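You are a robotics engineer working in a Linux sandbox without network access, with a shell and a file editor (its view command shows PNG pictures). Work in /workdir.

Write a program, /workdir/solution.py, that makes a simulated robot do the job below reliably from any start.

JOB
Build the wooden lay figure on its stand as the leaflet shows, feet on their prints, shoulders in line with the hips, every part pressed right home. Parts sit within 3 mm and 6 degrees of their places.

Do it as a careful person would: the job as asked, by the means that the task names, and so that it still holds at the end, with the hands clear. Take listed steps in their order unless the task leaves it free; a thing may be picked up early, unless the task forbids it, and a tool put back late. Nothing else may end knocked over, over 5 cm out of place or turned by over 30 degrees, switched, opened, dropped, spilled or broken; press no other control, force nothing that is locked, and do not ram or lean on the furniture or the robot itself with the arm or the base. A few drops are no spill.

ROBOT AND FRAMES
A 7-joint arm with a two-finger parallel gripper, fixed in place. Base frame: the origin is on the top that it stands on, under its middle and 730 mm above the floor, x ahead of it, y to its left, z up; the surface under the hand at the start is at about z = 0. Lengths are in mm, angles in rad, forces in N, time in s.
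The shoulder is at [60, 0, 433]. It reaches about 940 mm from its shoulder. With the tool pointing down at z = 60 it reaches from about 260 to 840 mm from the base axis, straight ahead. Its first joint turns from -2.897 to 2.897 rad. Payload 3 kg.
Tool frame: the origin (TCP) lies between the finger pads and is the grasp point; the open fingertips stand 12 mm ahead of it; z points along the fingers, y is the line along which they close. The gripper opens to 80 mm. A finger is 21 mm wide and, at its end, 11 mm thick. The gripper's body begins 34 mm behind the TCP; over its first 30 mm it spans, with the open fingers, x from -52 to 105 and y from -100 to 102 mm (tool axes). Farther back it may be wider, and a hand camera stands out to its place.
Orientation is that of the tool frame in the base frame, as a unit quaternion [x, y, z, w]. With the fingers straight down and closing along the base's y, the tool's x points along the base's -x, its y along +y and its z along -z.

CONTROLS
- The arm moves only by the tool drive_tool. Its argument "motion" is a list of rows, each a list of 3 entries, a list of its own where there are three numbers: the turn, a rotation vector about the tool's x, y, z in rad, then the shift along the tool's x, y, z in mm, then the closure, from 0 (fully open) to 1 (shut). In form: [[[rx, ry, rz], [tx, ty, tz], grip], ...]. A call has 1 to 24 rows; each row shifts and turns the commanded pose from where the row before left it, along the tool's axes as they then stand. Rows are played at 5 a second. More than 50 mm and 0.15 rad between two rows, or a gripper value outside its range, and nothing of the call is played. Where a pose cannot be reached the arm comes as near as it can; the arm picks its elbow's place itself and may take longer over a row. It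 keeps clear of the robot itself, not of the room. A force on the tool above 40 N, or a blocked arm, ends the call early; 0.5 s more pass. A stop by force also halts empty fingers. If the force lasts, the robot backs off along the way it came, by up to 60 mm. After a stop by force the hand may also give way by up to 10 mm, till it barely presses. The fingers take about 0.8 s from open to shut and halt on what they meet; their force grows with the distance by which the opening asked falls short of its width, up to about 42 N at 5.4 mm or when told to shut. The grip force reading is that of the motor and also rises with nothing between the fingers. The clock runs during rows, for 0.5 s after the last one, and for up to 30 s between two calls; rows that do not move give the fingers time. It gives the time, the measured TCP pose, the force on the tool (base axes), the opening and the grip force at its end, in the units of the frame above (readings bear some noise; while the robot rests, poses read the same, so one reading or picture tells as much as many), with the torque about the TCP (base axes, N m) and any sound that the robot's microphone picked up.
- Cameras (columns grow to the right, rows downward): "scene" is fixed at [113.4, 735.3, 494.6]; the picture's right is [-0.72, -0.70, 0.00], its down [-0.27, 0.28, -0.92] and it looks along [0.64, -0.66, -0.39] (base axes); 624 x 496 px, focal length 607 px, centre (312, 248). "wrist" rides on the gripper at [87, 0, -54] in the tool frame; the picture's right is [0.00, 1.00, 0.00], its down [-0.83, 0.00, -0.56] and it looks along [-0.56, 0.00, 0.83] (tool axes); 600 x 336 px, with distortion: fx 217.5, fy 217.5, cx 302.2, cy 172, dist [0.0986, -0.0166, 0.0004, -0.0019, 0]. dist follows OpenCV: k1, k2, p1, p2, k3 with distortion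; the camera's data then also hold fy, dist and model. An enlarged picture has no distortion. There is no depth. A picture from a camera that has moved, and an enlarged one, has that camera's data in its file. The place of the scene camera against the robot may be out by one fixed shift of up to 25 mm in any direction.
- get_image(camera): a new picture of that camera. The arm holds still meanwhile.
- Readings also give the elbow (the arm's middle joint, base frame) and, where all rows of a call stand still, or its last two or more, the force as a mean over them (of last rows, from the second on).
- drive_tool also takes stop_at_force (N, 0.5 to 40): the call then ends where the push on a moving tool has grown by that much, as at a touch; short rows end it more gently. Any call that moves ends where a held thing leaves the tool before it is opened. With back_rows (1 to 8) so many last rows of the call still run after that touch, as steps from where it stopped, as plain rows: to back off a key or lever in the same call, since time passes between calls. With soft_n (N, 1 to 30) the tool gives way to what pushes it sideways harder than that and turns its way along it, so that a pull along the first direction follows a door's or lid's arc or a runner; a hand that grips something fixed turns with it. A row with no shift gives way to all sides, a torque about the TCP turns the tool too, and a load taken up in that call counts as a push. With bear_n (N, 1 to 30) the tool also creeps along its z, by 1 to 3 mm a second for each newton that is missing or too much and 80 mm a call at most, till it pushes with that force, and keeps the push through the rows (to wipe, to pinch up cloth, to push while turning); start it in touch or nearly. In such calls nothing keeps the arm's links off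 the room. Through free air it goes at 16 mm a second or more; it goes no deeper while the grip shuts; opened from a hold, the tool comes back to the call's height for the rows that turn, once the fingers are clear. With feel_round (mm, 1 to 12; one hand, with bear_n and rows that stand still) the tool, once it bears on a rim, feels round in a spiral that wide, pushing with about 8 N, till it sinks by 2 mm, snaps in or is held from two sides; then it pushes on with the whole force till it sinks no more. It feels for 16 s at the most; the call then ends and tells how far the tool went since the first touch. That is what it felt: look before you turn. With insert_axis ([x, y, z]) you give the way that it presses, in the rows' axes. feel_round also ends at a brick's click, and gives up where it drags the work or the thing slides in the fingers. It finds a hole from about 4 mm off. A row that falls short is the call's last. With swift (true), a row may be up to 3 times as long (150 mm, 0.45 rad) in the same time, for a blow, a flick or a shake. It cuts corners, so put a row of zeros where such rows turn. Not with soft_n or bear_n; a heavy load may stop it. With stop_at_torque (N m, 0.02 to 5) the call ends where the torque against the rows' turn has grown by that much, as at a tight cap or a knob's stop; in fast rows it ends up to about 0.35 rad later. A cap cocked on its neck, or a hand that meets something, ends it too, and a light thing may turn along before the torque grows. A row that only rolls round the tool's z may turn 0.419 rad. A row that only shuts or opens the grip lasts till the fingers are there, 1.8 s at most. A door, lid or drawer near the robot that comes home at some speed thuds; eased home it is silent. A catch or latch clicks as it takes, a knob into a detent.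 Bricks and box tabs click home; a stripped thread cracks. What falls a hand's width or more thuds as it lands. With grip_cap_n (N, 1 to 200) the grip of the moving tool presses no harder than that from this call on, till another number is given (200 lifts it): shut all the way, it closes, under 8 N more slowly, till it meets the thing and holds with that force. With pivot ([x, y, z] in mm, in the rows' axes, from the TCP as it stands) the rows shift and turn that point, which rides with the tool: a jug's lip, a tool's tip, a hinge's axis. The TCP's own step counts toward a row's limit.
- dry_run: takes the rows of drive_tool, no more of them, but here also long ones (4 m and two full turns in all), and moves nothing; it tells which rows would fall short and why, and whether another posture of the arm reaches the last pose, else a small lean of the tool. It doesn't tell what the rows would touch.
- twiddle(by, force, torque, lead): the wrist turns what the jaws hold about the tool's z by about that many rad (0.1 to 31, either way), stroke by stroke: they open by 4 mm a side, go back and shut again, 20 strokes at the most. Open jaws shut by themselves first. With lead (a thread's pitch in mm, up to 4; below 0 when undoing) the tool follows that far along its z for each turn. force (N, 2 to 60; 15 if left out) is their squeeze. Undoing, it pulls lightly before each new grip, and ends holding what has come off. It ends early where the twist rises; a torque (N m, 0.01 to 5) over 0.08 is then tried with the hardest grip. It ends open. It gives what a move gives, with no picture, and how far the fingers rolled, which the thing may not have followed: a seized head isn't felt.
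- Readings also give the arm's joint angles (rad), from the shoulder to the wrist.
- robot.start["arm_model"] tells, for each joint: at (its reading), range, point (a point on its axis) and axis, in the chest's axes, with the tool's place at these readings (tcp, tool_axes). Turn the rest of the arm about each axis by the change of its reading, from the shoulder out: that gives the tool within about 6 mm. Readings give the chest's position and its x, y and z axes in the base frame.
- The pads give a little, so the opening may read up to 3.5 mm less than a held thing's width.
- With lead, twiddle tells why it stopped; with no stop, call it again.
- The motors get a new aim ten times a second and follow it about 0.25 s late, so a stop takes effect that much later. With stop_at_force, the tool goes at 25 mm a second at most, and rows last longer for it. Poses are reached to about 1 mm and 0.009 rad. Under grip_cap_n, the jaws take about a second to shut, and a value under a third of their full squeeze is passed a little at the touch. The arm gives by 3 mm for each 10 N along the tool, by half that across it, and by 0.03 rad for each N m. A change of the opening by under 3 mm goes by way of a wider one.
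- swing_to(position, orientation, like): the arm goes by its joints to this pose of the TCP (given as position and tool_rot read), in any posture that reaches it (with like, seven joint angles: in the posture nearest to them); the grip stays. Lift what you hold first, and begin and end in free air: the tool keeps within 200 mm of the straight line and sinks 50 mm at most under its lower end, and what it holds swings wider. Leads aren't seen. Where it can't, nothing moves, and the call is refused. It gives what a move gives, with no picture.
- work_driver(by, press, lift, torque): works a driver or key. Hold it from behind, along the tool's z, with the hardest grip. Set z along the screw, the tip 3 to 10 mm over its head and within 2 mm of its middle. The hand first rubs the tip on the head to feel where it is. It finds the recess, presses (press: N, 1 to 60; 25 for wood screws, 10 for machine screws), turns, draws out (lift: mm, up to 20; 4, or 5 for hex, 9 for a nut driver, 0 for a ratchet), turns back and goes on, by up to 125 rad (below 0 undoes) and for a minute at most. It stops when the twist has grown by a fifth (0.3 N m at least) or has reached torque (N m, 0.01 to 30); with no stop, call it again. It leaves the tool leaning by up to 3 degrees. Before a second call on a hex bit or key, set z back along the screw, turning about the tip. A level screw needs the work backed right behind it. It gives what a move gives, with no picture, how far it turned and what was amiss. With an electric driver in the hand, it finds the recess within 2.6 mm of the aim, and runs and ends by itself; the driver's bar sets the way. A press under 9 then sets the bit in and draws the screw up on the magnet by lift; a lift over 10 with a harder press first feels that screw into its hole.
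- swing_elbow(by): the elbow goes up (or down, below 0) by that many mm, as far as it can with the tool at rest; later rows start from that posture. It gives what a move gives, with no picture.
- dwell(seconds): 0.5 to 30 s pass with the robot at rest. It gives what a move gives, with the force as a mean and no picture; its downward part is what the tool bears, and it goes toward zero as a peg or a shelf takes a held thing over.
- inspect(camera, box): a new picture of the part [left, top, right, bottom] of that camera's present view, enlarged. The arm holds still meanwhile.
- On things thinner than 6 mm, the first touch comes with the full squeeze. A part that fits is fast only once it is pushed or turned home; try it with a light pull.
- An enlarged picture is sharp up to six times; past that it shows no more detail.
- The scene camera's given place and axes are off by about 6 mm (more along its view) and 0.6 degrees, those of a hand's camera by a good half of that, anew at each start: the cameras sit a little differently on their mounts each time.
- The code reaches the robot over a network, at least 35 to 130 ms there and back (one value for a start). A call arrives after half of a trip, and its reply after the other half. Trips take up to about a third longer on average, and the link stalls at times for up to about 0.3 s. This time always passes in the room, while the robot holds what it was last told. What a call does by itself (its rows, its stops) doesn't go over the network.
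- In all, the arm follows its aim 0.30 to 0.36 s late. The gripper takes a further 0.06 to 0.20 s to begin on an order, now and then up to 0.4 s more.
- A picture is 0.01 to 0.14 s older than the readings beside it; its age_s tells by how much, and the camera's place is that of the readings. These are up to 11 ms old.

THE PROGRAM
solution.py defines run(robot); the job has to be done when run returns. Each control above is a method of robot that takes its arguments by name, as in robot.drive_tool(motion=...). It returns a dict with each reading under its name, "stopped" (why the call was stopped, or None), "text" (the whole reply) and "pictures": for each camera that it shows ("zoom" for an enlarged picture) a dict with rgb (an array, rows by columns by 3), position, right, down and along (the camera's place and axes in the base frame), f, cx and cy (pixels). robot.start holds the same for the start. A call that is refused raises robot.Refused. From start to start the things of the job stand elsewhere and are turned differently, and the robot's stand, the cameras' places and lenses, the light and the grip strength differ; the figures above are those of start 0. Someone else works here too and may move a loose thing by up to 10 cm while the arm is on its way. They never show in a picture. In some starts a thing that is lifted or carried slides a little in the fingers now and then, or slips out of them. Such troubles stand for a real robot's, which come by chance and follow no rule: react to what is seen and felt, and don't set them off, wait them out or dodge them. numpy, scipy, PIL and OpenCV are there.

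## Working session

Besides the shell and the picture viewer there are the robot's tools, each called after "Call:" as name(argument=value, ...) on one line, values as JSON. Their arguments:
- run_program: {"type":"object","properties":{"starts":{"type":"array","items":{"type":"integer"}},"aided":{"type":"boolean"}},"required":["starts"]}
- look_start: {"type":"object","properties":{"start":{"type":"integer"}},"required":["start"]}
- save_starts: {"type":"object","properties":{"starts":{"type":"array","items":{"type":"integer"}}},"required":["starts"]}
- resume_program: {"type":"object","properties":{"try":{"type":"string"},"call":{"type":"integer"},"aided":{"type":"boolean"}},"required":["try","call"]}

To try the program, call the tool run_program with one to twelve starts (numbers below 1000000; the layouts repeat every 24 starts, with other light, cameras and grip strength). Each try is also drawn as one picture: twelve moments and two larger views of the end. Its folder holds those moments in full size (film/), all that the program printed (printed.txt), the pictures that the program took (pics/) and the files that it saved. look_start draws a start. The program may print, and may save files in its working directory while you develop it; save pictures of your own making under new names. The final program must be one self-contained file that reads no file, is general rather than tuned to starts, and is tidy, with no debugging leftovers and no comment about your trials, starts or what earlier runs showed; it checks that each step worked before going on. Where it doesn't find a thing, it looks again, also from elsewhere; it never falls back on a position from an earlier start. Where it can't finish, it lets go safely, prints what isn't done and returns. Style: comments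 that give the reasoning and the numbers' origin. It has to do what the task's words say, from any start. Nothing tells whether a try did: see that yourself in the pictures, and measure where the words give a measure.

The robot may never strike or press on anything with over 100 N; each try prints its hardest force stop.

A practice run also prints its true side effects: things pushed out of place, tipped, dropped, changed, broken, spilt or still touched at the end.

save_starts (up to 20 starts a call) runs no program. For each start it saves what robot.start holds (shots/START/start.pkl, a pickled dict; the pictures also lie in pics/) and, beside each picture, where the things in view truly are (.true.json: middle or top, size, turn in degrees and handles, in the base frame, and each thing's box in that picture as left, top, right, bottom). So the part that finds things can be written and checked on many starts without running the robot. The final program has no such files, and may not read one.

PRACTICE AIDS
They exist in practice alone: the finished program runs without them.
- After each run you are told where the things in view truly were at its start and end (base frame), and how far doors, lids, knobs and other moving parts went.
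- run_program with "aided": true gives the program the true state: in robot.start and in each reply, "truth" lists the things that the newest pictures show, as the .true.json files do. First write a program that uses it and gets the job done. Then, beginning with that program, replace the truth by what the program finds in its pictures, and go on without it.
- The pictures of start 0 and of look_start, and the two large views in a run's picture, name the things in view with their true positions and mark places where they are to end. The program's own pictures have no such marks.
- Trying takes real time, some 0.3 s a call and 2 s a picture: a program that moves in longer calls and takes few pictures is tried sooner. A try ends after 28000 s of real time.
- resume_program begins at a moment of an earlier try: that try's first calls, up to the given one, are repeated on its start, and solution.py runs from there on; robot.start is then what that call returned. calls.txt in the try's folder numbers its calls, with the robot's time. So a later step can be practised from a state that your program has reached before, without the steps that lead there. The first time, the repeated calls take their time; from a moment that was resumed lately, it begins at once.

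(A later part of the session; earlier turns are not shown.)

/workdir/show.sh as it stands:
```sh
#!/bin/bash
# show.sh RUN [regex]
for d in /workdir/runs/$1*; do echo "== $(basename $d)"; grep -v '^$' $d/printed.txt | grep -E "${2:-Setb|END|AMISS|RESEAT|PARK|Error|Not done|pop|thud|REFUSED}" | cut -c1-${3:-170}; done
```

Call:
run_program(starts=[1,2,4,5,6,7,8,9], aided=true)

```text
start 1: the program ran to its end; ended at 763 s after 332 calls; force stops 0; side effects: none; picture: runs/030_start1/film.png
truly, at the start (base frame, mm): wooden pelvis middle [276.0, 198.0, 27.0], turned -125.0 degrees; wooden arm middle [380.0, 118.0, 73.0], turned -135.0 degrees; wooden arm middle [434.0, 172.0, 73.0], turned 45.0 degrees; wooden foot middle [656.0, 589.0, 23.0], turned 4.0 degrees; wooden shin middle [400.0, 426.0, 41.0], turned -18.0 degrees; wooden thigh middle [360.0, 365.0, 45.0], turned 32.0 degrees; wooden foot middle [441.0, 596.0, 8.0], turned -37.0 degrees; wooden shin middle [619.0, 525.0, 41.0], turned -145.0 degrees; wooden thigh middle [775.0, 445.0, 45.0], turned 166.0 degrees; waist ball middle [542.0, 204.0, 22.0], turned -19.0 degrees; wooden chest middle [310.0, 119.0, 35.0], turned -102.0 degrees; neck piece middle [351.0, 52.0, 21.0], turned -175.0 degrees; egg-shaped head middle [455.0, 440.0, 25.0], turned -176.0 degrees; figure stand middle [481.0, 339.0, 23.0], turned -135.0 degrees; lay figure work mat middle [474.0, 346.0, 59.0], turned -135.0 degrees
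truly, at the end (base frame, mm): wooden pelvis middle [276.0, 198.0, 27.0], turned -125.0 degrees; wooden arm middle [380.0, 118.0, 73.0], turned -135.0 degrees; wooden arm middle [434.0, 172.0, 73.0], turned 45.0 degrees; wooden foot middle [464.0, 335.0, 43.0], turned -135.0 degrees; wooden shin middle [400.0, 426.0, 41.0], turned -18.0 degrees; wooden thigh middle [360.0, 365.0, 45.0], turned 32.0 degrees; wooden foot middle [279.0, 314.0, 15.0], turned 24.0 degrees; wooden shin middle [619.0, 525.0, 41.0], turned -145.0 degrees; wooden thigh middle [775.0, 445.0, 45.0], turned 166.0 degrees; waist ball middle [542.0, 204.0, 22.0], turned -19.0 degrees; wooden chest middle [310.0, 119.0, 35.0], turned -102.0 degrees; neck piece middle [351.0, 52.0, 21.0], turned -175.0 degrees; egg-shaped head middle [455.0, 440.0, 25.0], turned -176.0 degrees; figure stand middle [481.0, 339.0, 23.0], turned -135.0 degrees; lay figure work mat middle [474.0, 346.0, 59.0], turned -135.0 degrees; lay figure leaflet middle [675.0, 109.0, 133.0], turned -139.0 degrees

start 2: the program ran to its end; ended at 1225 s after 686 calls; force stops 0; side effects: none; picture: runs/030_start2/film.png
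truly, at the start (base frame, mm): wooden pelvis middle [251.0, 113.0, 24.0], turned 109.0 degrees; wooden arm middle [309.0, 189.0, 73.0], turned -135.0 degrees; wooden arm middle [423.0, 205.0, 14.0], turned 114.0 degrees; wooden foot middle [550.0, 674.0, 23.0], turned 138.0 degrees; wooden shin middle [371.0, 563.0, 41.0], turned -142.0 degrees; wooden thigh middle [653.0, 565.0, 45.0], turned -164.0 degrees; wooden foot middle [178.0, 424.0, 23.0], turned -82.0 degrees; wooden shin middle [407.0, 549.0, 41.0], turned -66.0 degrees; wooden thigh middle [502.0, 590.0, 45.0], turned -68.0 degrees; waist ball middle [242.0, 444.0, 22.0], turned 147.0 degrees; wooden chest middle [169.0, 303.0, 35.0], turned -7.0 degrees; neck piece middle [233.0, 335.0, 21.0], turned -35.0 degrees; egg-shaped head middle [272.0, 501.0, 25.0], turned 178.0 degrees; lay figure leaflet middle [593.0, 177.0, 133.0], turned -140.0 degrees; figure stand middle [410.0, 410.0, 23.0], turned -135.0 degrees; lay figure work mat middle [403.0, 417.0, 59.0], turned -135.0 degrees
truly, at the end (base frame, mm): wooden pelvis middle [410.0, 410.0, 187.0], turned 45.0 degrees; wooden arm middle [437.0, 437.0, 213.0], turned 45.0 degrees; wooden arm middle [384.0, 383.0, 213.0], turned -135.0 degrees; wooden foot middle [393.0, 406.0, 43.0], turned -134.0 degrees; wooden shin middle [400.0, 400.0, 81.0], turned -126.0 degrees; wooden thigh middle [420.0, 420.0, 141.0], turned 18.0 degrees; wooden foot middle [414.0, 427.0, 43.0], turned -134.0 degrees; wooden shin middle [420.0, 420.0, 81.0], turned 54.0 degrees; wooden thigh middle [400.0, 400.0, 141.0], turned 98.0 degrees; waist ball middle [410.0, 410.0, 210.0], turned -140.0 degrees; wooden chest middle [410.0, 410.0, 240.0], turned 45.0 degrees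; neck piece middle [410.0, 410.0, 271.0], turned 167.0 degrees; egg-shaped head middle [410.0, 410.0, 290.0], turned 11.0 degrees; figure stand middle [410.0, 410.0, 23.0], turned -135.0 degrees; lay figure work mat middle [403.0, 417.0, 59.0], turned -135.0 degrees; lay figure leaflet middle [594.0, 176.0, 133.0], turned -139.0 degrees

start 4: the program ran to its end; ended at 1013 s after 631 calls; force stops 0; side effects: none; picture: runs/030_start4/film.png
truly, at the start (base frame, mm): wooden pelvis middle [407.0, 493.0, 27.0], turned 43.0 degrees; wooden arm middle [275.0, 275.0, 33.0], turned -121.0 degrees; wooden arm middle [292.0, 243.0, 73.0], turned 45.0 degrees; wooden foot middle [432.0, 741.0, 23.0], turned -62.0 degrees; wooden shin middle [481.0, 413.0, 41.0], turned 83.0 degrees; wooden thigh middle [234.0, 548.0, 45.0], turned -11.0 degrees; wooden foot middle [325.0, 609.0, 23.0], turned 0.0 degrees; wooden shin middle [538.0, 476.0, 41.0], turned -47.0 degrees; wooden thigh middle [518.0, 523.0, 45.0], turned 57.0 degrees; waist ball middle [35.0, 349.0, 22.0], turned 103.0 degrees; wooden chest middle [158.0, 361.0, 35.0], turned 146.0 degrees; neck piece middle [357.0, 220.0, 21.0], turned 70.0 degrees; egg-shaped head middle [421.0, 333.0, 25.0], turned 68.0 degrees; figure stand middle [339.0, 410.0, 23.0], turned -135.0 degrees; lay figure work mat middle [332.0, 417.0, 59.0], turned -135.0 degrees
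truly, at the end (base frame, mm): wooden pelvis middle [339.0, 410.0, 187.0], turned 45.0 degrees; wooden arm middle [312.0, 383.0, 213.0], turned -135.0 degrees; wooden arm middle [366.0, 437.0, 213.0], turned 45.0 degrees; wooden foot middle [342.0, 427.0, 43.0], turned -135.0 degrees; wooden shin middle [329.0, 400.0, 81.0], turned -57.0 degrees; wooden thigh middle [349.0, 421.0, 141.0], turned 105.0 degrees; wooden foot middle [322.0, 407.0, 43.0], turned -135.0 degrees; wooden shin middle [349.0, 420.0, 81.0], turned -157.0 degrees; wooden thigh middle [329.0, 400.0, 141.0], turned 107.0 degrees; waist ball middle [339.0, 410.0, 210.0], turned 164.0 degrees; wooden chest middle [339.0, 410.0, 240.0], turned -135.0 degrees; neck piece middle [339.0, 410.0, 271.0], turned 161.0 degrees; egg-shaped head middle [339.0, 410.0, 290.0], turned 154.0 degrees; lay figure leaflet middle [617.0, 257.0, 133.0], turned -141.0 degrees; figure stand middle [339.0, 410.0, 23.0], turned -135.0 degrees; lay figure work mat middle [332.0, 417.0, 59.0], turned -135.0 degrees

start 5: the program ran to its end; ended at 922 s after 568 calls; force stops 0; side effects: none; picture: runs/030_start5/film.png
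truly, at the start (base frame, mm): wooden pelvis middle [255.0, 286.0, 27.0], turned -99.0 degrees; wooden arm middle [309.0, 118.0, 73.0], turned -135.0 degrees; wooden arm middle [363.0, 172.0, 73.0], turned 45.0 degrees; wooden foot middle [591.0, 337.0, 23.0], turned 71.0 degrees; wooden shin middle [370.0, 527.0, 41.0], turned -150.0 degrees; wooden thigh middle [680.0, 416.0, 45.0], turned -146.0 degrees; wooden foot middle [454.0, 581.0, 23.0], turned 99.0 degrees; wooden shin middle [554.0, 272.0, 41.0], turned -120.0 degrees; wooden thigh middle [610.0, 565.0, 45.0], turned -92.0 degrees; waist ball middle [278.0, 442.0, 22.0], turned -77.0 degrees; wooden chest middle [175.0, 346.0, 35.0], turned -150.0 degrees; neck piece middle [486.0, 269.0, 21.0], turned 74.0 degrees; egg-shaped head middle [360.0, 47.0, 17.0], turned -35.0 degrees
truly, at the end (base frame, mm): wooden pelvis middle [409.0, 339.0, 187.0], turned -135.0 degrees; wooden arm middle [382.0, 312.0, 213.0], turned -134.0 degrees; wooden arm middle [436.0, 366.0, 213.0], turned 46.0 degrees; wooden foot middle [392.0, 335.0, 43.0], turned -134.0 degrees; wooden shin middle [399.0, 329.0, 81.0], turned -167.0 degrees; wooden thigh middle [399.0, 329.0, 141.0], turned 11.0 degrees; wooden foot middle [412.0, 356.0, 43.0], turned -135.0 degrees; wooden shin middle [419.0, 349.0, 81.0], turned 35.0 degrees; wooden thigh middle [419.0, 349.0, 141.0], turned 94.0 degrees; waist ball middle [409.0, 339.0, 210.0], turned -63.0 degrees; wooden chest middle [409.0, 339.0, 240.0], turned -134.0 degrees; neck piece middle [409.0, 339.0, 271.0], turned 137.0 degrees; egg-shaped head middle [409.0, 339.0, 290.0], turned -173.0 degrees; figure stand middle [409.0, 339.0, 23.0], turned -135.0 degrees; lay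 figure work mat middle [403.0, 346.0, 59.0], turned -135.0 degrees; lay figure leaflet middle [610.0, 141.0, 133.0], turned -136.0 degrees

start 6: the program ran to its end; ended at 2172 s after 1121 calls; force stops 0; side effects: none; picture: runs/030_start6/film.png
truly, at the start (base frame, mm): wooden pelvis middle [541.0, 353.0, 27.0], turned -60.0 degrees; wooden arm middle [252.0, 115.0, 73.0], turned -180.0 degrees; wooden arm middle [328.0, 115.0, 73.0], turned 0.0 degrees; wooden foot middle [773.0, 81.0, 23.0], turned -54.0 degrees; wooden shin middle [815.0, 333.0, 33.0], turned 118.0 degrees; wooden thigh middle [765.0, 256.0, 45.0], turned -13.0 degrees; wooden foot middle [304.0, 220.0, 23.0], turned -97.0 degrees; wooden shin middle [528.0, 90.0, 41.0], turned -100.0 degrees; wooden thigh middle [744.0, 182.0, 45.0], turned -110.0 degrees; waist ball middle [386.0, 232.0, 22.0], turned -105.0 degrees; wooden chest middle [609.0, 400.0, 27.0], turned -2.0 degrees; neck piece middle [244.0, 54.0, 21.0], turned -152.0 degrees; egg-shaped head middle [461.0, 65.0, 25.0], turned 100.0 degrees; figure stand middle [480.0, 200.0, 23.0], turned 180.0 degrees; lay figure work mat middle [480.0, 210.0, 59.0], turned -180.0 degrees
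truly, at the end (base frame, mm): wooden arm middle [252.0, 115.0, 73.0], turned 180.0 degrees; wooden arm middle [328.0, 115.0, 73.0], turned 0.0 degrees; wooden foot middle [494.0, 210.0, 43.0], turned -180.0 degrees; wooden shin middle [465.0, 201.0, 81.0], turned -73.0 degrees; wooden foot middle [465.0, 210.0, 43.0], turned -180.0 degrees; wooden shin middle [494.0, 201.0, 81.0], turned -111.0 degrees; neck piece middle [244.0, 54.0, 21.0], turned -152.0 degrees; egg-shaped head middle [461.0, 65.0, 25.0], turned 100.0 degrees; figure stand middle [479.0, 201.0, 23.0], turned 180.0 degrees; lay figure work mat middle [480.0, 210.0, 59.0], turned 180.0 degrees; lay figure leaflet middle [541.0, -93.0, 133.0], turned -174.0 degrees

start 7: the program ran to its end; ended at 1088 s after 626 calls; force stops 0; side effects: none; picture: runs/030_start7/film.png
truly, at the start (base frame, mm): wooden pelvis middle [282.0, 95.0, 27.0], turned -12.0 degrees; wooden arm middle [352.0, 15.0, 73.0], turned -180.0 degrees; wooden arm middle [506.0, -6.0, 33.0], turned 158.0 degrees; wooden foot middle [623.0, 200.0, 23.0], turned -82.0 degrees; wooden shin middle [586.0, 263.0, 41.0], turned -127.0 degrees; wooden thigh middle [848.0, 55.0, 45.0], turned -136.0 degrees; wooden foot middle [873.0, 113.0, 23.0], turned 19.0 degrees; wooden shin middle [873.0, 235.0, 41.0], turned 57.0 degrees; wooden thigh middle [820.0, 140.0, 45.0], turned -20.0 degrees; waist ball middle [442.0, -34.0, 22.0], turned 133.0 degrees; wooden chest middle [591.0, -1.0, 35.0], turned -147.0 degrees; neck piece middle [473.0, 212.0, 21.0], turned -58.0 degrees; egg-shaped head middle [366.0, 56.0, 25.0], turned 110.0 degrees; lay figure leaflet middle [577.0, -201.0, 133.0], turned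 176.0 degrees; figure stand middle [580.0, 100.0, 23.0], turned -180.0 degrees; lay figure work mat middle [580.0, 110.0, 59.0], turned -180.0 degrees
truly, at the end (base frame, mm): wooden pelvis middle [579.0, 100.0, 187.0], turned -180.0 degrees; wooden arm middle [541.0, 98.0, 213.0], turned -178.0 degrees; wooden arm middle [617.0, 101.0, 213.0], turned 2.0 degrees; wooden foot middle [564.0, 109.0, 43.0], turned -180.0 degrees; wooden shin middle [594.0, 100.0, 81.0], turned -26.0 degrees; wooden thigh middle [594.0, 100.0, 141.0], turned 62.0 degrees; wooden foot middle [594.0, 110.0, 43.0], turned 179.0 degrees; wooden shin middle [565.0, 100.0, 81.0], turned -120.0 degrees; wooden thigh middle [565.0, 100.0, 141.0], turned -115.0 degrees; waist ball middle [579.0, 100.0, 210.0], turned -121.0 degrees; wooden chest middle [579.0, 100.0, 240.0], turned 2.0 degrees; neck piece middle [579.0, 100.0, 271.0], turned 162.0 degrees; egg-shaped head middle [579.0, 100.0, 290.0], turned -14.0 degrees; figure stand middle [579.0, 100.0, 23.0], turned -180.0 degrees; lay figure work mat middle [580.0, 110.0, 59.0], turned -180.0 degrees; lay figure leaflet middle [577.0, -201.0, 133.0], turned 176.0 degrees

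start 8: the program ran to its end; ended at 1293 s after 761 calls; force stops 0; side effects: none; picture: runs/030_start8/film.png
truly, at the start (base frame, mm): wooden pelvis middle [686.0, 344.0, 23.0], turned 172.0 degrees; wooden arm middle [240.0, 128.0, 15.0], turned -25.0 degrees; wooden arm middle [378.0, 65.0, 73.0], turned 0.0 degrees; wooden foot middle [743.0, 349.0, 15.0], turned -178.0 degrees; wooden shin middle [686.0, 46.0, 41.0], turned 97.0 degrees; wooden thigh middle [749.0, 265.0, 45.0], turned -66.0 degrees; wooden foot middle [501.0, 351.0, 15.0], turned -28.0 degrees; wooden shin middle [368.0, 231.0, 41.0], turned 132.0 degrees; wooden thigh middle [830.0, 16.0, 45.0], turned -173.0 degrees; waist ball middle [567.0, 327.0, 22.0], turned -71.0 degrees; wooden chest middle [536.0, 255.0, 35.0], turned -58.0 degrees; neck piece middle [197.0, 104.0, 7.0], turned -96.0 degrees; egg-shaped head middle [426.0, 120.0, 25.0], turned -19.0 degrees; figure stand middle [530.0, 150.0, 23.0], turned -180.0 degrees; lay figure work mat middle [530.0, 160.0, 59.0], turned -180.0 degrees; lay figure leaflet middle [539.0, -163.0, 133.0], turned -176.0 degrees
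truly, at the end (base frame, mm): wooden pelvis middle [530.0, 150.0, 187.0], turned -180.0 degrees; wooden arm middle [492.0, 150.0, 213.0], turned -179.0 degrees; wooden arm middle [569.0, 151.0, 213.0], turned 1.0 degrees; wooden foot middle [545.0, 160.0, 43.0], turned 180.0 degrees; wooden shin middle [516.0, 150.0, 81.0], turned -134.0 degrees; wooden thigh middle [545.0, 150.0, 141.0], turned 101.0 degrees; wooden foot middle [515.0, 159.0, 43.0], turned -179.0 degrees; wooden shin middle [545.0, 150.0, 81.0], turned 79.0 degrees; wooden thigh middle [516.0, 150.0, 141.0], turned 24.0 degrees; waist ball middle [531.0, 150.0, 210.0], turned -93.0 degrees; wooden chest middle [531.0, 150.0, 240.0], turned -179.0 degrees; neck piece middle [531.0, 150.0, 271.0], turned 159.0 degrees; egg-shaped head middle [531.0, 150.0, 290.0], turned 140.0 degrees; figure stand middle [530.0, 150.0, 23.0], turned -180.0 degrees; lay figure work mat middle [530.0, 160.0, 59.0], turned -180.0 degrees; lay figure leaflet middle [539.0, -163.0, 133.0], turned -176.0 degrees

start 9: the program ran to its end; ended at 1163 s after 653 calls; force stops 0; side effects: none; picture: runs/030_start9/film.png
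truly, at the start (base frame, mm): wooden pelvis middle [650.0, 396.0, 23.0], turned 16.0 degrees; wooden arm middle [252.0, 115.0, 73.0], turned -180.0 degrees; wooden arm middle [328.0, 115.0, 73.0], turned 0.0 degrees; wooden foot middle [740.0, 298.0, 23.0], turned 166.0 degrees; wooden shin middle [460.0, 347.0, 41.0], turned -12.0 degrees; wooden thigh middle [783.0, 240.0, 45.0], turned -179.0 degrees; wooden foot middle [595.0, 334.0, 23.0], turned 79.0 degrees; wooden shin middle [285.0, 238.0, 41.0], turned 34.0 degrees; wooden thigh middle [523.0, 366.0, 45.0], turned -71.0 degrees; waist ball middle [436.0, 296.0, 22.0], turned -130.0 degrees; wooden chest middle [634.0, 149.0, 35.0], turned 58.0 degrees; neck piece middle [483.0, 395.0, 7.0], turned -1.0 degrees; egg-shaped head middle [761.0, 185.0, 25.0], turned 19.0 degrees; lay figure leaflet middle [429.0, -109.0, 133.0], turned -170.0 degrees; figure stand middle [480.0, 200.0, 23.0], turned 180.0 degrees; lay figure work mat middle [480.0, 210.0, 59.0], turned -180.0 degrees
truly, at the end (base frame, mm): wooden pelvis middle [480.0, 199.0, 187.0], turned 180.0 degrees; wooden arm middle [442.0, 200.0, 213.0], turned 180.0 degrees; wooden arm middle [518.0, 199.0, 213.0], turned 0.0 degrees; wooden foot middle [495.0, 209.0, 43.0], turned -180.0 degrees; wooden shin middle [495.0, 199.0, 81.0], turned 137.0 degrees; wooden thigh middle [495.0, 199.0, 141.0], turned 36.0 degrees; wooden foot middle [465.0, 209.0, 43.0], turned -179.0 degrees; wooden shin middle [466.0, 199.0, 81.0], turned 17.0 degrees; wooden thigh middle [466.0, 199.0, 141.0], turned -108.0 degrees; waist ball middle [480.0, 199.0, 210.0], turned 103.0 degrees; wooden chest middle [480.0, 199.0, 240.0], turned 0.0 degrees; neck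 piece middle [480.0, 199.0, 271.0], turned 143.0 degrees; figure stand middle [480.0, 199.0, 23.0], turned -180.0 degrees; lay figure work mat middle [480.0, 210.0, 59.0], turned 180.0 degrees
```

```bash
cd /workdir; ./show.sh 030 "" 200 | grep -v AMISSX | cut -c1-200
```

```text
== 030_start1
#60 t176   PARK
#100 t279   PARK
#136 t372   PARK
Setback: the foot can't be gripped.
Setback: the foot can't be gripped.
Setback: the foot can't be gripped.
Setback: the foot can't be gripped.
Setback: the foot can't be gripped.
Setback: the foot can't be gripped.
Not done: foot, shin, shin, thigh, thigh, pelvis, waist, chest, arm, arm, neck, head not on the figure.
#332 t763 END built 1 setbacks 6 open 0 cpu 323
== 030_start2
#148 t280     . drive_tool  F [-0.6, -0.4, 2.9] w 16.5 ['heard: pop']
#267 t474   REFUSED swing_to it found no way there; nothing moved
#269 t477   REFUSED swing_to it found no way there; nothing moved
#271 t479   REFUSED swing_to it found no way there; nothing moved
#273 t480   REFUSED swing_to it found no way there; nothing moved
Setback: the arm refused a swing (it found no way there; nothing moved).
#304 t546   REFUSED swing_to it found no way there; nothing moved
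#306 t549   REFUSED swing_to it found no way there; nothing moved
#308 t550   REFUSED swing_to it found no way there; nothing moved
#310 t552   REFUSED swing_to it found no way there; nothing moved
#427 t756   PARK
#486 t881   PARK
#686 t1224 END built 13 setbacks 1 open 0 cpu 229
== 030_start4
#88 t180     . drive_tool  F [0.2, -0.4, 0.1] w 31.1 ['heard: pop']
Setback: a arm is no longer where it was.
#249 t436   PARK
#631 t1013 END built 13 setbacks 1 open 0 cpu 177
== 030_start5
Setback: the pelvis isn't as it was seen.
#568 t922 END built 13 setbacks 1 open 0 cpu 142
== 030_start6
#398 t668   REFUSED swing_to it found no way there; nothing moved
#400 t672   REFUSED swing_to it found no way there; nothing moved
#402 t674   REFUSED swing_to it found no way there; nothing moved
#404 t675   REFUSED swing_to it found no way there; nothing moved
#406 t676   REFUSED swing_to it found no way there; nothing moved
Setback: the arm refused a swing (it found no way there; nothing moved).
#438 t752     . swing_to  F [-0.4, 0.7, 0.7] w 31.2 ['heard: thud']
Setback: the figure isn't where it was.
#541 t939   PARK
Setback: the pelvis can't be made out in the fingers.
Setback: no waist is to be seen.
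#894 t1706     . swing_to  F [-0.2, 0.4, 0.9] w 68.0 ['heard: thud']
#953 t1827   REFUSED swing_to it found no way there; nothing moved
#955 t1841   REFUSED swing_to it found no way there; nothing moved
#956 t1841   REFUSED swing_to it found no way there; nothing moved
#958 t1843   REFUSED swing_to it found no way there; nothing moved
#960 t1847   REFUSED swing_to it found no way there; nothing moved
#961 t1847   REFUSED swing_to it found no way there; nothing moved
#963 t1848   REFUSED swing_to it found no way there; nothing moved
#965 t1850   REFUSED swing_to it found no way there; nothing moved
#966 t1850   REFUSED swing_to it found no way there; nothing moved
#967 t1850   REFUSED swing_to it found no way there; nothing moved
#969 t1852   REFUSED swing_to it found no way there; nothing moved
#970 t1852   REFUSED swing_to it found no way there; nothing moved
Setback: there is no place to look from.
Setback: a chest is no longer where it was.
Not done: waist, chest, arm, arm, neck, head not on the figure.
#1121 t2172 END built 7 setbacks 6 open -2 cpu 537
== 030_start7
#92 t222   PARK
Setback: the foot isn't as it was seen.
Setback: a arm is no longer where it was.
#347 t675   REFUSED swing_to it found no way there; nothing moved
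#348 t675   REFUSED swing_to it found no way there; nothing moved
#350 t676   REFUSED swing_to it found no way there; nothing moved
#352 t677   REFUSED swing_to it found no way there; nothing moved
#353 t677   REFUSED swing_to it found no way there; nothing moved
#355 t679   REFUSED swing_to it found no way there; nothing moved
#560 t999   REFUSED swing_to it found no way there; nothing moved
#562 t1002   REFUSED swing_to it found no way there; nothing moved
#564 t1004   REFUSED swing_to it found no way there; nothing moved
#565 t1004   REFUSED swing_to it found no way there; nothing moved
#567 t1006   REFUSED swing_to it found no way there; nothing moved
#569 t1008   REFUSED swing_to it found no way there; nothing moved
#570 t1008   REFUSED swing_to it found no way there; nothing moved
#572 t1010   REFUSED swing_to it found no way there; nothing moved
#585 t1032   REFUSED swing_to it found no way there; nothing moved
#587 t1034   REFUSED swing_to it found no way there; nothing moved
#588 t1034   REFUSED swing_to it found no way there; nothing moved
#590 t1036   REFUSED swing_to it found no way there; nothing moved
#626 t1088 END built 13 setbacks 2 open 0 cpu 231
== 030_start8
#143 t280     . drive_tool  F [1.2, -0.3, 2.8] w 16.5 ['heard: snap, pop']
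#396 t699   PARK
#542 t948   PARK
#574 t1003   REFUSED swing_to it found no way there; nothing moved
#575 t1003   REFUSED swing_to it found no way there; nothing moved
#577 t1008   REFUSED swing_to it found no way there; nothing moved
#579 t1009   REFUSED swing_to it found no way there; nothing moved
#581 t1011   REFUSED swing_to it found no way there; nothing moved
#582 t1011   REFUSED swing_to it found no way there; nothing moved
#583 t1011   REFUSED swing_to it found no way there; nothing moved
#585 t1012   REFUSED swing_to it found no way there; nothing moved
#587 t1013   REFUSED swing_to it found no way there; nothing moved
#588 t1013   REFUSED swing_to it found no way there; nothing moved
#590 t1015   REFUSED swing_to it found no way there; nothing moved
#703 t1199 RESEAT head
#732 t1245 RESEAT head
Not done: the head may not be right home.
#761 t1292 END built 13 setbacks 0 open 1 cpu 252
== 030_start9
Setback: the foot isn't as it was seen.
Setback: a neck is no longer where it was.
#240 t459   PARK
#434 t825   REFUSED swing_to it found no way there; nothing moved
#436 t829   REFUSED swing_to it found no way there; nothing moved
#438 t830   REFUSED swing_to it found no way there; nothing moved
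#440 t832   REFUSED swing_to it found no way there; nothing moved
#442 t833   REFUSED swing_to it found no way there; nothing moved
Setback: the arm refused a swing (it found no way there; nothing moved).
#653 t1162 END built 13 setbacks 3 open 0 cpu 337
```

View /workdir/runs/030_start9/film.png

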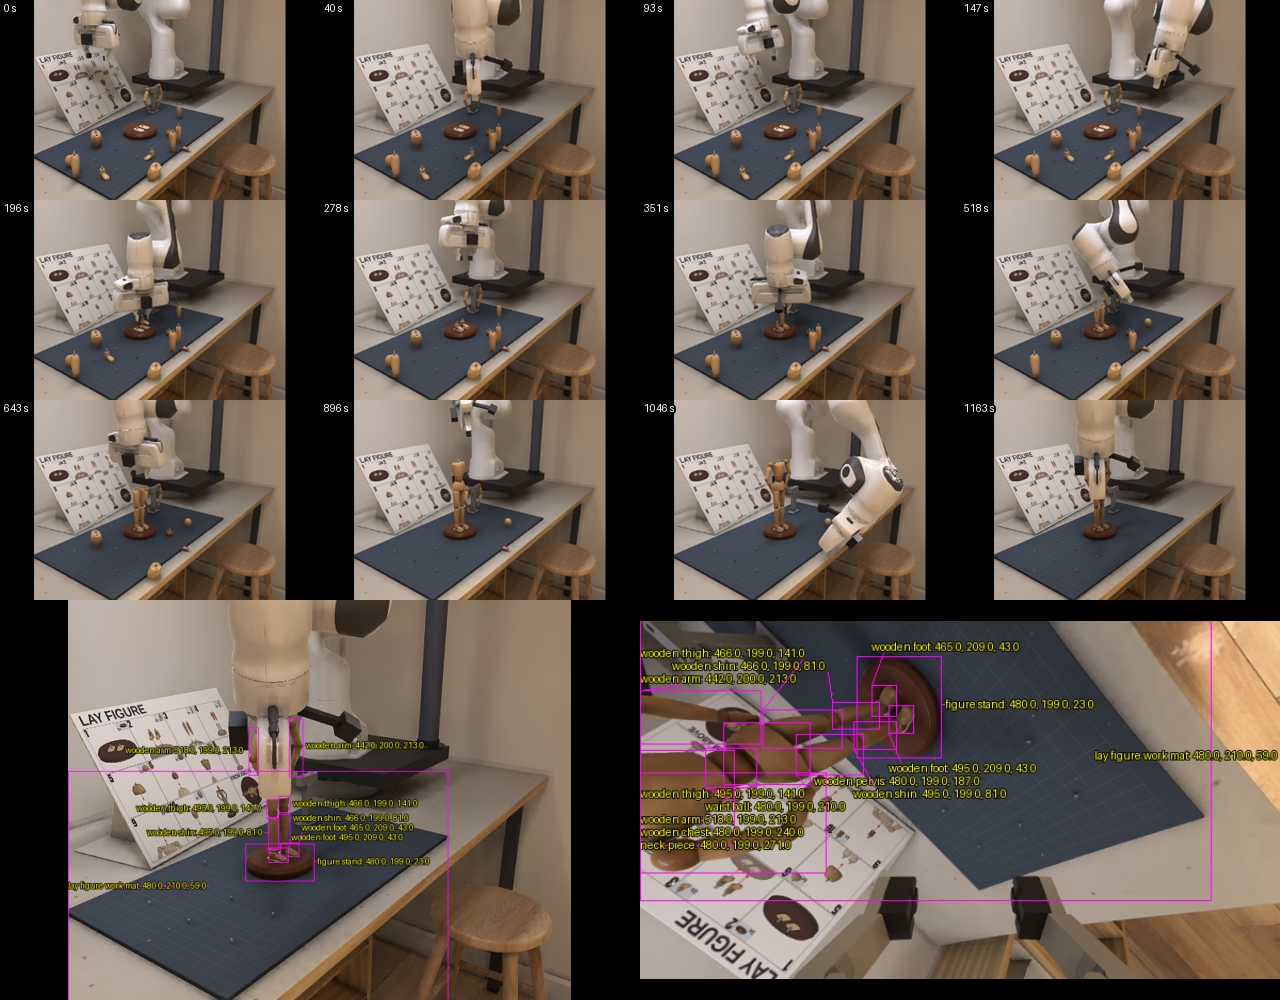

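```bash
cd /workdir && grep -v '^$' runs/030_start1/printed.txt | cut -c1-230 | head -70
```

```text
#14 t23 bench [481.09 338.75  28.28][45.  0.  0.]
#20 t38 leaflet True
#46 t110 survey 46s 13 of 13 strays 0 chest[311 119] pelvis[276 198] thigh[360 365] thigh[775 445] shin[619 525] shin[400 426] head[455 440] waist[542 203] foot_[441 596] neck[351  52] arm[434 172] arm[380 118] foot[656 588]
#48 t110 scene True [-5.5 -2.4  3.4]
#48 t110 choose cpu 47
#48 t110 FETCH foot [441. 596.   7.] cost 4.3 w15 c-6,7 t10>15 skew 0 to [297. 318.  16.]
#53 t164   refit 0.74 [-0.9  0.6 -0. ]
#58 t176   lifted w 13.3
#60 t176   measure 0.76 slide [-0.8 -0.  -0.6] [ 1.7 -1.3 -0.8] w 13.3 
#60 t176   PARK
#62 t181    glide dq [-0.19  0.01  0.16  0.   -0.15 -0.    0.1 ]
#87 t226 survey 9s 13 of 13 strays 0 chest[311 119] pelvis[276 198] thigh[360 365] thigh[775 445] shin[619 525] shin[400 426] head[455 440] waist[541 203] neck[351  52] foot[656 587] arm[433 172] arm[380 118] foot_[280 314]
#87 t226 choose cpu 26
#87 t226 FETCH foot [280. 314.  16.] cost 4.1 w15 c-6,7 t8>15 skew 0 to [297. 318.  16.]
#91 t265   refit 0.74 [-0.7 -0.3 -0.1]
#98 t279   lifted w 13.6
#100 t279   measure 0.70 slide [-0.6 -0.   0.7] [ 1.3 -0.4  0.2] w 13.6 
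#100 t279   PARK
#104 t288     . drive_tool  F [-0.9, -0.6, 3.3] w 13.6 []
#126 t325 survey 10s 13 of 13 strays 0 chest[311 119] pelvis[276 198] thigh[360 365] thigh[775 445] shin[619 525] shin[400 426] head[455 440] waist[542 203] neck[351  52] foot[655 588] arm[434 172] arm[380 118] foot_[279 314]
#126 t325 choose cpu 38
#126 t325 FETCH foot [279. 314.  16.] cost 4.2 w15 c-6,7 t8>15 skew 0 to [297. 318.  16.]
#130 t362   refit 0.74 [-0.9 -0.3 -0.2]
#134 t372   lifted w 13.6
#136 t372   measure 0.69 slide [-0.7 -0.  -0.1] [ 0.9 -2.3  0.7] w 13.6 
#136 t372   PARK
#140 t381     . drive_tool  F [0.0, -0.1, 4.1] w 13.6 []
#162 t417 survey 11s 13 of 13 strays 0 chest[311 119] pelvis[276 198] thigh[360 365] thigh[775 445] shin[619 525] shin[400 426] head[455 440] waist[541 203] neck[352  53] foot[655 588] arm[433 172] arm[380 118] foot_[279 314]
#162 t417 choose cpu 29
#162 t417 FETCH foot [655. 588.  23.] cost 5.1 w5 c0,11 t23>24 skew 0 to [471. 329.  28.]
#167 t456   refit 0.77 [ 0.3  0.4 -0.6]
#171 t466   lifted w 3.7
#173 t466   measure 0.65 slide [ 0.2 -0.   0.7] [ 0.3 -0.2 -0.5] w 3.7 
#173 t466   mount cost 0.6 tilt 24
#178 t479    glide dq [-0.12 -0.    0.12 -0.   -0.08  0.02  0.06]
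#181 t480   measure 0.70 slide [ 0.5 -0.2  0.6] [ 0.1 -0.6  0.2] w 3.7 
#184 t485   measure 0.68 slide [ 0.7 -0.1  0.3] [ 0.1 -1.   0.1] w 3.7 fig 0.73/189 stand [ 0.2  0.2 -0.3] y0.1
#185 t489     . drive_tool stopped in row 17: the force on the tool changed b F [-0.6, 0.9, 0.0] w 3.7 ['heard: snap']
#189 t494   press True -0.2:-1,1,0 -0.2:-2,2,5 -0.2:-2,1,6 -0.2:0,0,8
#193 t500   judge base 0.69 foot 0.78/178 [0.2 0.2 0.3] 0.7 
#193 t500   HOME foot 1 open 0
#193 t500   TRUE foot[-14.7   9.3  15.4] y-0.1 t0.0
#193 t500 TROUBLE
Setback: the foot can't be gripped.
#220 t542   judge base 0.68 foot 0.75/330 [-0.1 -0.   0.2] 0.4 
#220 t542 survey 11s 12 of 12 strays 0 chest[311 119] pelvis[276 198] thigh[360 365] thigh[775 445] shin[618 525] shin[400 426] head[455 440] waist[541 203] neck[351  52] foot_[279 314] arm[434 172] arm[380 118]
#220 t542 TROUBLE
Setback: the foot can't be gripped.
#247 t599   judge base 0.67 foot 0.72/326 [ 0.1 -0.   0.1] 0.4 
#247 t599 survey 12s 12 of 12 strays 0 chest[311 119] pelvis[276 198] thigh[360 365] thigh[775 445] shin[619 525] shin[400 426] head[455 440] waist[542 203] neck[351  52] foot_[279 314] arm[434 172] arm[380 118]
#247 t599 TROUBLE
Setback: the foot can't be gripped.
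#274 t650   judge base 0.70 foot 0.74/327 [-0.1 -0.   0.2] 0.5 
#274 t650 survey 11s 12 of 12 strays 0 chest[311 120] pelvis[276 198] thigh[360 365] thigh[775 445] shin[619 525] shin[400 426] head[455 440] waist[542 203] neck[351  52] foot_[279 314] arm[434 171] arm[380 118]
#274 t650 TROUBLE
Setback: the foot can't be gripped.
#305 t713   judge base 0.67 foot 0.72/327 [-0.1  0.   0.2] 0.6 
#305 t713 survey 13s 12 of 12 strays 0 chest[311 119] pelvis[276 198] thigh[360 365] thigh[774 445] shin[618 525] shin[400 426] head[455 440] waist[541 203] neck[351  52] foot_[279 314] arm[434 172] arm[380 118]
#305 t713 TROUBLE
Setback: the foot can't be gripped.
#332 t763   judge base 0.69 foot 0.78/328 [-0.  -0.   0.2] 0.3 
#332 t763 survey 10s 12 of 12 strays 0 chest[311 120] pelvis[276 198] thigh[360 365] thigh[775 445] shin[619 525] shin[400 426] head[455 440] waist[541 203] neck[351  52] foot_[279 314] arm[434 172] arm[380 118]
#332 t763 TROUBLE
Setback: the foot can't be gripped.
Not done: foot, shin, shin, thigh, thigh, pelvis, waist, chest, arm, arm, neck, head not on the figure.
#332 t763 END built 1 setbacks 6 open 0 cpu 323
```

```bash
cd /workdir && grep -v '^$' runs/030_start6/printed.txt | cut -c1-250 | awk '/HOME thigh 6/{f=1} f' | head -120
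```

```text
#274 t479   HOME thigh 6 open 0
#274 t479   TRUE thigh[-14.2   0.6 112.7] y48.1 t0.0 | thigh[ 14.8  -0.4 112.7] y114.1 t0.0
#274 t479 FETCH pelvis [541. 353.  27.] cost 0.7 w33 c0,7 t0>0 skew 0 to [479. 200. 168.]
#281 t490   refit 0.74 [ 0.5 -0.3  0.2]
#289 t505   lifted w 30.4
#291 t505   measure 0.75 slide [-0.5  0.4  0.8] [-0.3 -0.1  0.3] w 30.4 
#291 t505   mount cost 0.0 tilt 0
#294 t513    glide dq [ 0.11 -0.   -0.11  0.    0.02 -0.   -0.02]
#297 t514   measure 0.74 slide [-0.2  0.4  0.7] [-0.6  0.2 -0.2] w 30.4 
#300 t516   measure 0.76 slide [-0.2  0.4  0.7] [-0.6  0.3 -0.4] w 30.4 fig 0.75/155 stand [-1.2  1.1  0.4] y0.0
#312 t534   press False -0.2:-0,2,1 -0.3:-1,1,6 -0.3:-1,1,6 -0.3:0,-1,6 -0.3:-1,-1,5 -0.3:-1,1,8
#314 t534   measure 0.72 slide [-0.2  0.4  0.7] [-0.6  0.5 -0.3] w 30.4 fig 0.71/115 stand [-1.1  1.4  0.1] y0.1
#318 t538   judge base 0.71 pelvis 0.75/192 [-0.2  0.1  0.3] 0.3 
#318 t538   HOME pelvis 7 open 0
#318 t538   TRUE pelvis[ -0.   -0.8 158.8] y-0.1 t0.0
#318 t538 FETCH waist [386. 232.  22.] cost 1.2 w26 c0,7 t1>0 skew 0 to [479. 201. 196.]
#324 t553   refit 0.85 [-0.8  0.3 -0. ]
#330 t565   lifted w 23.7
#332 t565   measure 0.89 slide [-0.7  0.3  0. ] [-0.4  2.2  0.3] w 23.7 
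#332 t565   mount cost 0.6 tilt 2
#336 t578    glide dq [-0.17 -0.01  0.17  0.   -0.03  0.    0.03]
#339 t579   measure 0.82 slide [-0.7  0.3 -0. ] [-0.4  1.9  0.4] w 23.7 
#342 t581   measure 0.83 slide [-0.7  0.4 -0.1] [-0.4  1.8  0.6] w 23.7 fig 0.69/107 stand [-0.1  0.7  0.2] y-0.1
#348 t591     . drive_tool  F [-0.5, -0.1, 2.7] w 23.7 ['heard: snap']
#351 t595   press True 0.1:-0,-0,3 0.0:-1,-0,4 0.0:-1,0,7
#355 t599   judge base 0.62 waist 0.80/194 [ 0.1 -0.1  0. ] 0.2 
#355 t599   HOME waist 8 open 0
#355 t599   TRUE ball[ -1.   -0.2 181.7] y-82.9 t0.0
#355 t599 FETCH chest [609. 400.  27.] cost 0.0 w34 c0,2 t0>0 skew 0 to [480. 200. 213.]
#361 t613   refit 0.79 [-0.3  0.8  0.3]
#367 t625   lifted w 31.4
#369 t625   measure 0.78 slide [ 0.2  0.3 -0.1] [-0.5  0.1 -0.6] w 31.4 
#369 t625   mount cost 0.0 tilt 1
#373 t631   measure 0.74 slide [ 0.4  0.3 -0.3] [-0.6  0.  -0.5] w 31.4 
#376 t633   measure 0.76 slide [ 0.3  0.3 -0.2] [-0.6  0.1 -0.4] w 31.4 fig 0.73/120 stand [-1.3  0.8  0.2] y-0.3
#383 t640   measure 0.76 slide [ 0.3  0.3 -0.2] [-0.5  0.1 -0.4] w 31.4 fig 0.73/119 stand [-1.4  0.9  0.4] y-0.5
#389 t649     . drive_tool stopped in row 14: the force on the tool changed b F [-0.1, 0.4, 0.7] w 31.4 ['heard: snap']
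#392 t653   press True 0.2:-0,0,1 0.1:0,0,5 0.1:-2,-0,7
#396 t658   judge base 0.71 chest 0.80/205 [-0.1  0.1  0.2] 0.4 
#396 t658   HOME chest 9 open 0
#396 t658   TRUE chest[  0.4  -0.4 212.6] y-179.5 t0.0
#396 t658 FETCH arm [252. 115.  73.] cost 1.2 w15 c0,2 t19>17 skew 0 to [497. 200. 257.]
#398 t668   REFUSED swing_to it found no way there; nothing moved
#400 t672   REFUSED swing_to it found no way there; nothing moved
#402 t674   REFUSED swing_to it found no way there; nothing moved
#404 t675   REFUSED swing_to it found no way there; nothing moved
#406 t676   REFUSED swing_to it found no way there; nothing moved
#407 t677     . drive_tool  F [-0.6, -0.7, -0.4] w 31.2 ["out of reach, approached as far as the arm can: row 1 (row 1: the arm would meet the robot's body; short by 14.0 mm and 0.07 rad)"]
#407 t677 TROUBLE
Setback: the arm refused a swing (it found no way there; nothing moved).
#437 t726   judge base 0.79 foot 0.62/205 [-0.4  0.1  0.2] 0.2 | foot 0.62/205 [-0.4  0.1  0. ] 1.2 | shin 0.75/279 [-0.5  0.3  0.1] 0.3 | shin 0.76/260 [-0.3  0.2  0.1] 0.5 | thigh 0.72/285 [-0.3  0.1 -0.2] 0.2 | thigh 0.64/209 [-0.3  0.1 -0. ] 0.5 
#437 t726 survey 17s 4 of 4 strays 5 head[461  65] neck[244  55] arm[328 115] arm[252 115]
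#437 t726 FETCH arm [252. 115.  73.] cost 1.5 w15 c0,2 t1>3 skew 0 to [461. 200. 257.]
#438 t752     . swing_to  F [-0.4, 0.7, 0.7] w 31.2 ['heard: thud']
#442 t758   refit 0.57 [ 1.2 -0.9 -0. ]
#449 t771   lifted w 16.0
#451 t771   measure 0.70 slide [-1.7  0.4  0. ] [-0.2 -2.5  0.3] w 16.0 
#451 t771   mount cost 0.0 tilt 1
#460 t804    glide dq [ 0.14  0.   -0.14 -0.   -0.04 -0.    0.03]
#463 t805   measure 0.71 slide [-1.8  0.6 -0.1] [-0.1 -2.6  0.1] w 16.0 
#466 t808 TROUBLE
Setback: the figure isn't where it was.
#478 t829    glide dq [-0.12  0.01  0.14 -0.   -0.1  -0.    0.05]
#485 t839    glide dq [-0.09 -0.    0.1  -0.01 -0.09  0.02  0.05]
#502 t870    glide dq [-0.15  0.    0.15 -0.01  0.01  0.01 -0.01]
#509 t884    glide dq [ 0.11  0.   -0.12  0.    0.06 -0.   -0.04]
#521 t901   judge base 0.74 foot 0.63/204 [-0.3  0.3  0.3] 0.5 | foot 0.61/232 [-0.6  0.4  0.3] 0.6 | shin 0.76/333 [-0.3  0.4  0.2] 0.2 | shin 0.84/310 [-0.2  0.4  0.2] 0.3 | thigh 0.69/332 [-0.2  0.3  0.9] 0.1 | thigh 0.70/279 [-0.1  0.2 -0.1] 0.4 
#528 t927    glide dq [-0.12  0.01  0.12 -0.01  0.01  0.   -0.  ]
#531 t931    glide dq [ 0.16  0.   -0.15 -0.    0.04  0.   -0.03]
#537 t938    glide dq [-0.16  0.    0.16  0.   -0.03 -0.01  0.02]
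#539 t939 survey 45s 6 of 6 strays 4 head[461  65] neck[244  54] pelvis_[392 157] arm[328 116] chest_[339 157] waist?_[370 157]
#541 t939   measure 0.66 slide [-2.2  0.5  0.3] [-0.2 -2.2  0.2] w 16.0 
#541 t939   PARK
#544 t964    glide dq [ 0.09  0.01 -0.11  0.01  0.04 -0.   -0.06]
#547 t973     . drive_tool  F [2.6, -2.1, 2.3] w 16.0 []
#549 t977 FETCH pelvis [392. 157.  24.] cost 3.6 w52 c3,5 t1>89 skew 0 to [479. 201. 168.]
#555 t990   refit 0.81 [0.7 0.1 0.3]
#559 t1000   lifted w 50.3
#561 t1000   measure 0.61 slide [-0.1  0.3 -0.3] [-0.4 -0.6 -0.2] w 50.3 
#561 t1000   mount cost 2.6 tilt 89
#562 t1008    glide dq [ 0.16  0.   -0.16  0.    0.01 -0.01 -0.  ]
#565 t1019    glide dq [-0.04 -0.05  0.11 -0.   -0.11 -0.01  0.04]
#570 t1026   measure 0.55 slide [-0.3  0.4 -0.1] [ 0.2 -0.8  0.2] w 50.3 
#573 t1032   measure 0.53 slide [-0.4  0.4 -0.1] [ 0.3 -1.   0.2] w 50.3 fig 0.79/122 stand [-0.5  0.5 -0.2] y-0.2
#581 t1047   press False 0.2:1,-1,2 0.4:-1,-0,10
#583 t1047 TROUBLE
Setback: the pelvis can't be made out in the fingers.
#585 t1063    glide dq [ 0.03  0.1  -0.07 -0.    0.07  0.02 -0.08]
#587 t1071    glide dq [ 0.1   0.03 -0.14  0.    0.08  0.   -0.04]
#591 t1086    glide dq [ 0.14  0.01 -0.16  0.01  0.15 -0.02 -0.09]
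#597 t1095    glide dq [-0.12  0.02  0.19 -0.   -0.19 -0.    0.08]
#603 t1105    glide dq [ 0.19  0.   -0.19  0.01  0.01 -0.01 -0.01]
#606 t1109    glide dq [ 0.09  0.   -0.07  0.01  0.1  -0.   -0.08]
#616 t1128    glide dq [-0.16 -0.01  0.15  0.   -0.03  0.01  0.02]
#626 t1146    glide dq [-0.15  0.    0.14 -0.   -0.04 -0.    0.02]
#639 t1162   judge base 0.74 foot 0.62/190 [-0.1 -0.1  0.1] 0.7 | foot 0.60/202 [-0.3  0.   0. ] 1.8 | shin 0.77/275 [ 0.1 -0.2 -0. ] 0.4 | shin 0.83/306 [ 0.1 -0.1  0. ] 0.4 | thigh 0.68/421 [-0.3  0.2 -0.2] 0.5 | thigh 0.70/415 [-0.   0.  -0.2] 0.4
#651 t1203    glide dq [-0.15  0.01  0.17 -0.   -0.19  0.01  0.12]
#661 t1223    glide dq [ 0.08  0.07 -0.1  -0.01  0.17  0.02 -0.1 ]
#666 t1231    glide dq [ 0.08  0.08 -0.11 -0.02  0.18  0.03 -0.1 ]
#677 t1255    glide dq [-0.12 -0.    0.11  0.   -0.03 -0.01  0.02]
#716 t1342    glide dq [ 0.12 -0.   -0.13  0.   -0.04 -0.    0.04]
#724 t1354    glide dq [ 0.09 -0.   -0.1   0.    0.12  0.   -0.08]
#734 t1368    glide dq [-0.14  0.01  0.19 -0.01 -0.19  0.02  0.1 ]
#757 t1412    glide dq [ 0.11  0.   -0.11 -0.01 -0.05  0.01  0.04]
#761 t1424    glide dq [ 0.18  0.01 -0.19  0.    0.02 -0.03 -0.  ]
#770 t1439    glide dq [ 0.13 -0.   -0.11 -0.01  0.07  0.01 -0.06]
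#774 t1440   judge base 0.75 foot 0.60/211 [0.  0.1 0.1] 0.8 | foot 0.61/222 [-0.1  0.2  0.1] 1.2 | shin 0.82/308 [ 0.1 -0.1  0. ] 0.3 | shin 0.81/346 [ 0.2 -0.1  0. ] 0.2 | thigh 0.71/461 [-0.1  0.2 -0.2] 0.5 | thigh 0.68/439 [ 0.1  0.2 -0.2] 0.4 
#777 t1465    glide dq [ 0.1   0.02 -0.13  0.01  0.17 -0.03 -0.09]
#807 t1529    glide dq [-0.18  0.01  0.19 -0.01 -0.14  0.03  0.1 ]
#811 t1539    glide dq [ 0.08 -0.01 -0.14  0.03  0.17 -0.01 -0.07]
#814 t1542    glide dq [-0.06  0.01  0.08  0.01 -0.12 -0.01  0.07]
#833 t1575    glide dq [-0.07  0.    0.1  -0.   -0.12  0.01  0.06]
#835 t1576 survey 116s 4 of 6 strays 12 head[461  65] neck[244  54] arm[328 115] arm[252 115]
#837 t1576   measure 0.62 slide [0.1 0.4 0.3] [-0.   0.8 -0.4] w 50.3 
#837 t1576   mount cost 2.7 tilt 91
#838 t1601    glide dq [ 0.07  0.01 -0.12  0.01  0.2  -0.01 -0.11]
#848 t1621   measure 0.62 slide [-0.2  0.4  0.5] [ 0.3  0.7 -0.1] w 50.3 
#851 t1628   measure 0.50 slide [-0.2  0.5  0.5] [0.6 0.5 0. ] w 50.3 fig 0.78/123 stand [-0.4  0.8 -0.1] y-0.1
#860 t1647   press False 0.8:0,1,-0 0.4:0,-1,5 0.1:-1,-1,6
#862 t1647   measure 0.53 slide [ 5.6 -0.1 -1.4] [-0.8 -2.9  0.2] w 50.3 fig 0.73/78 stand [0.4 0.9 0.1] y-0.2
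```

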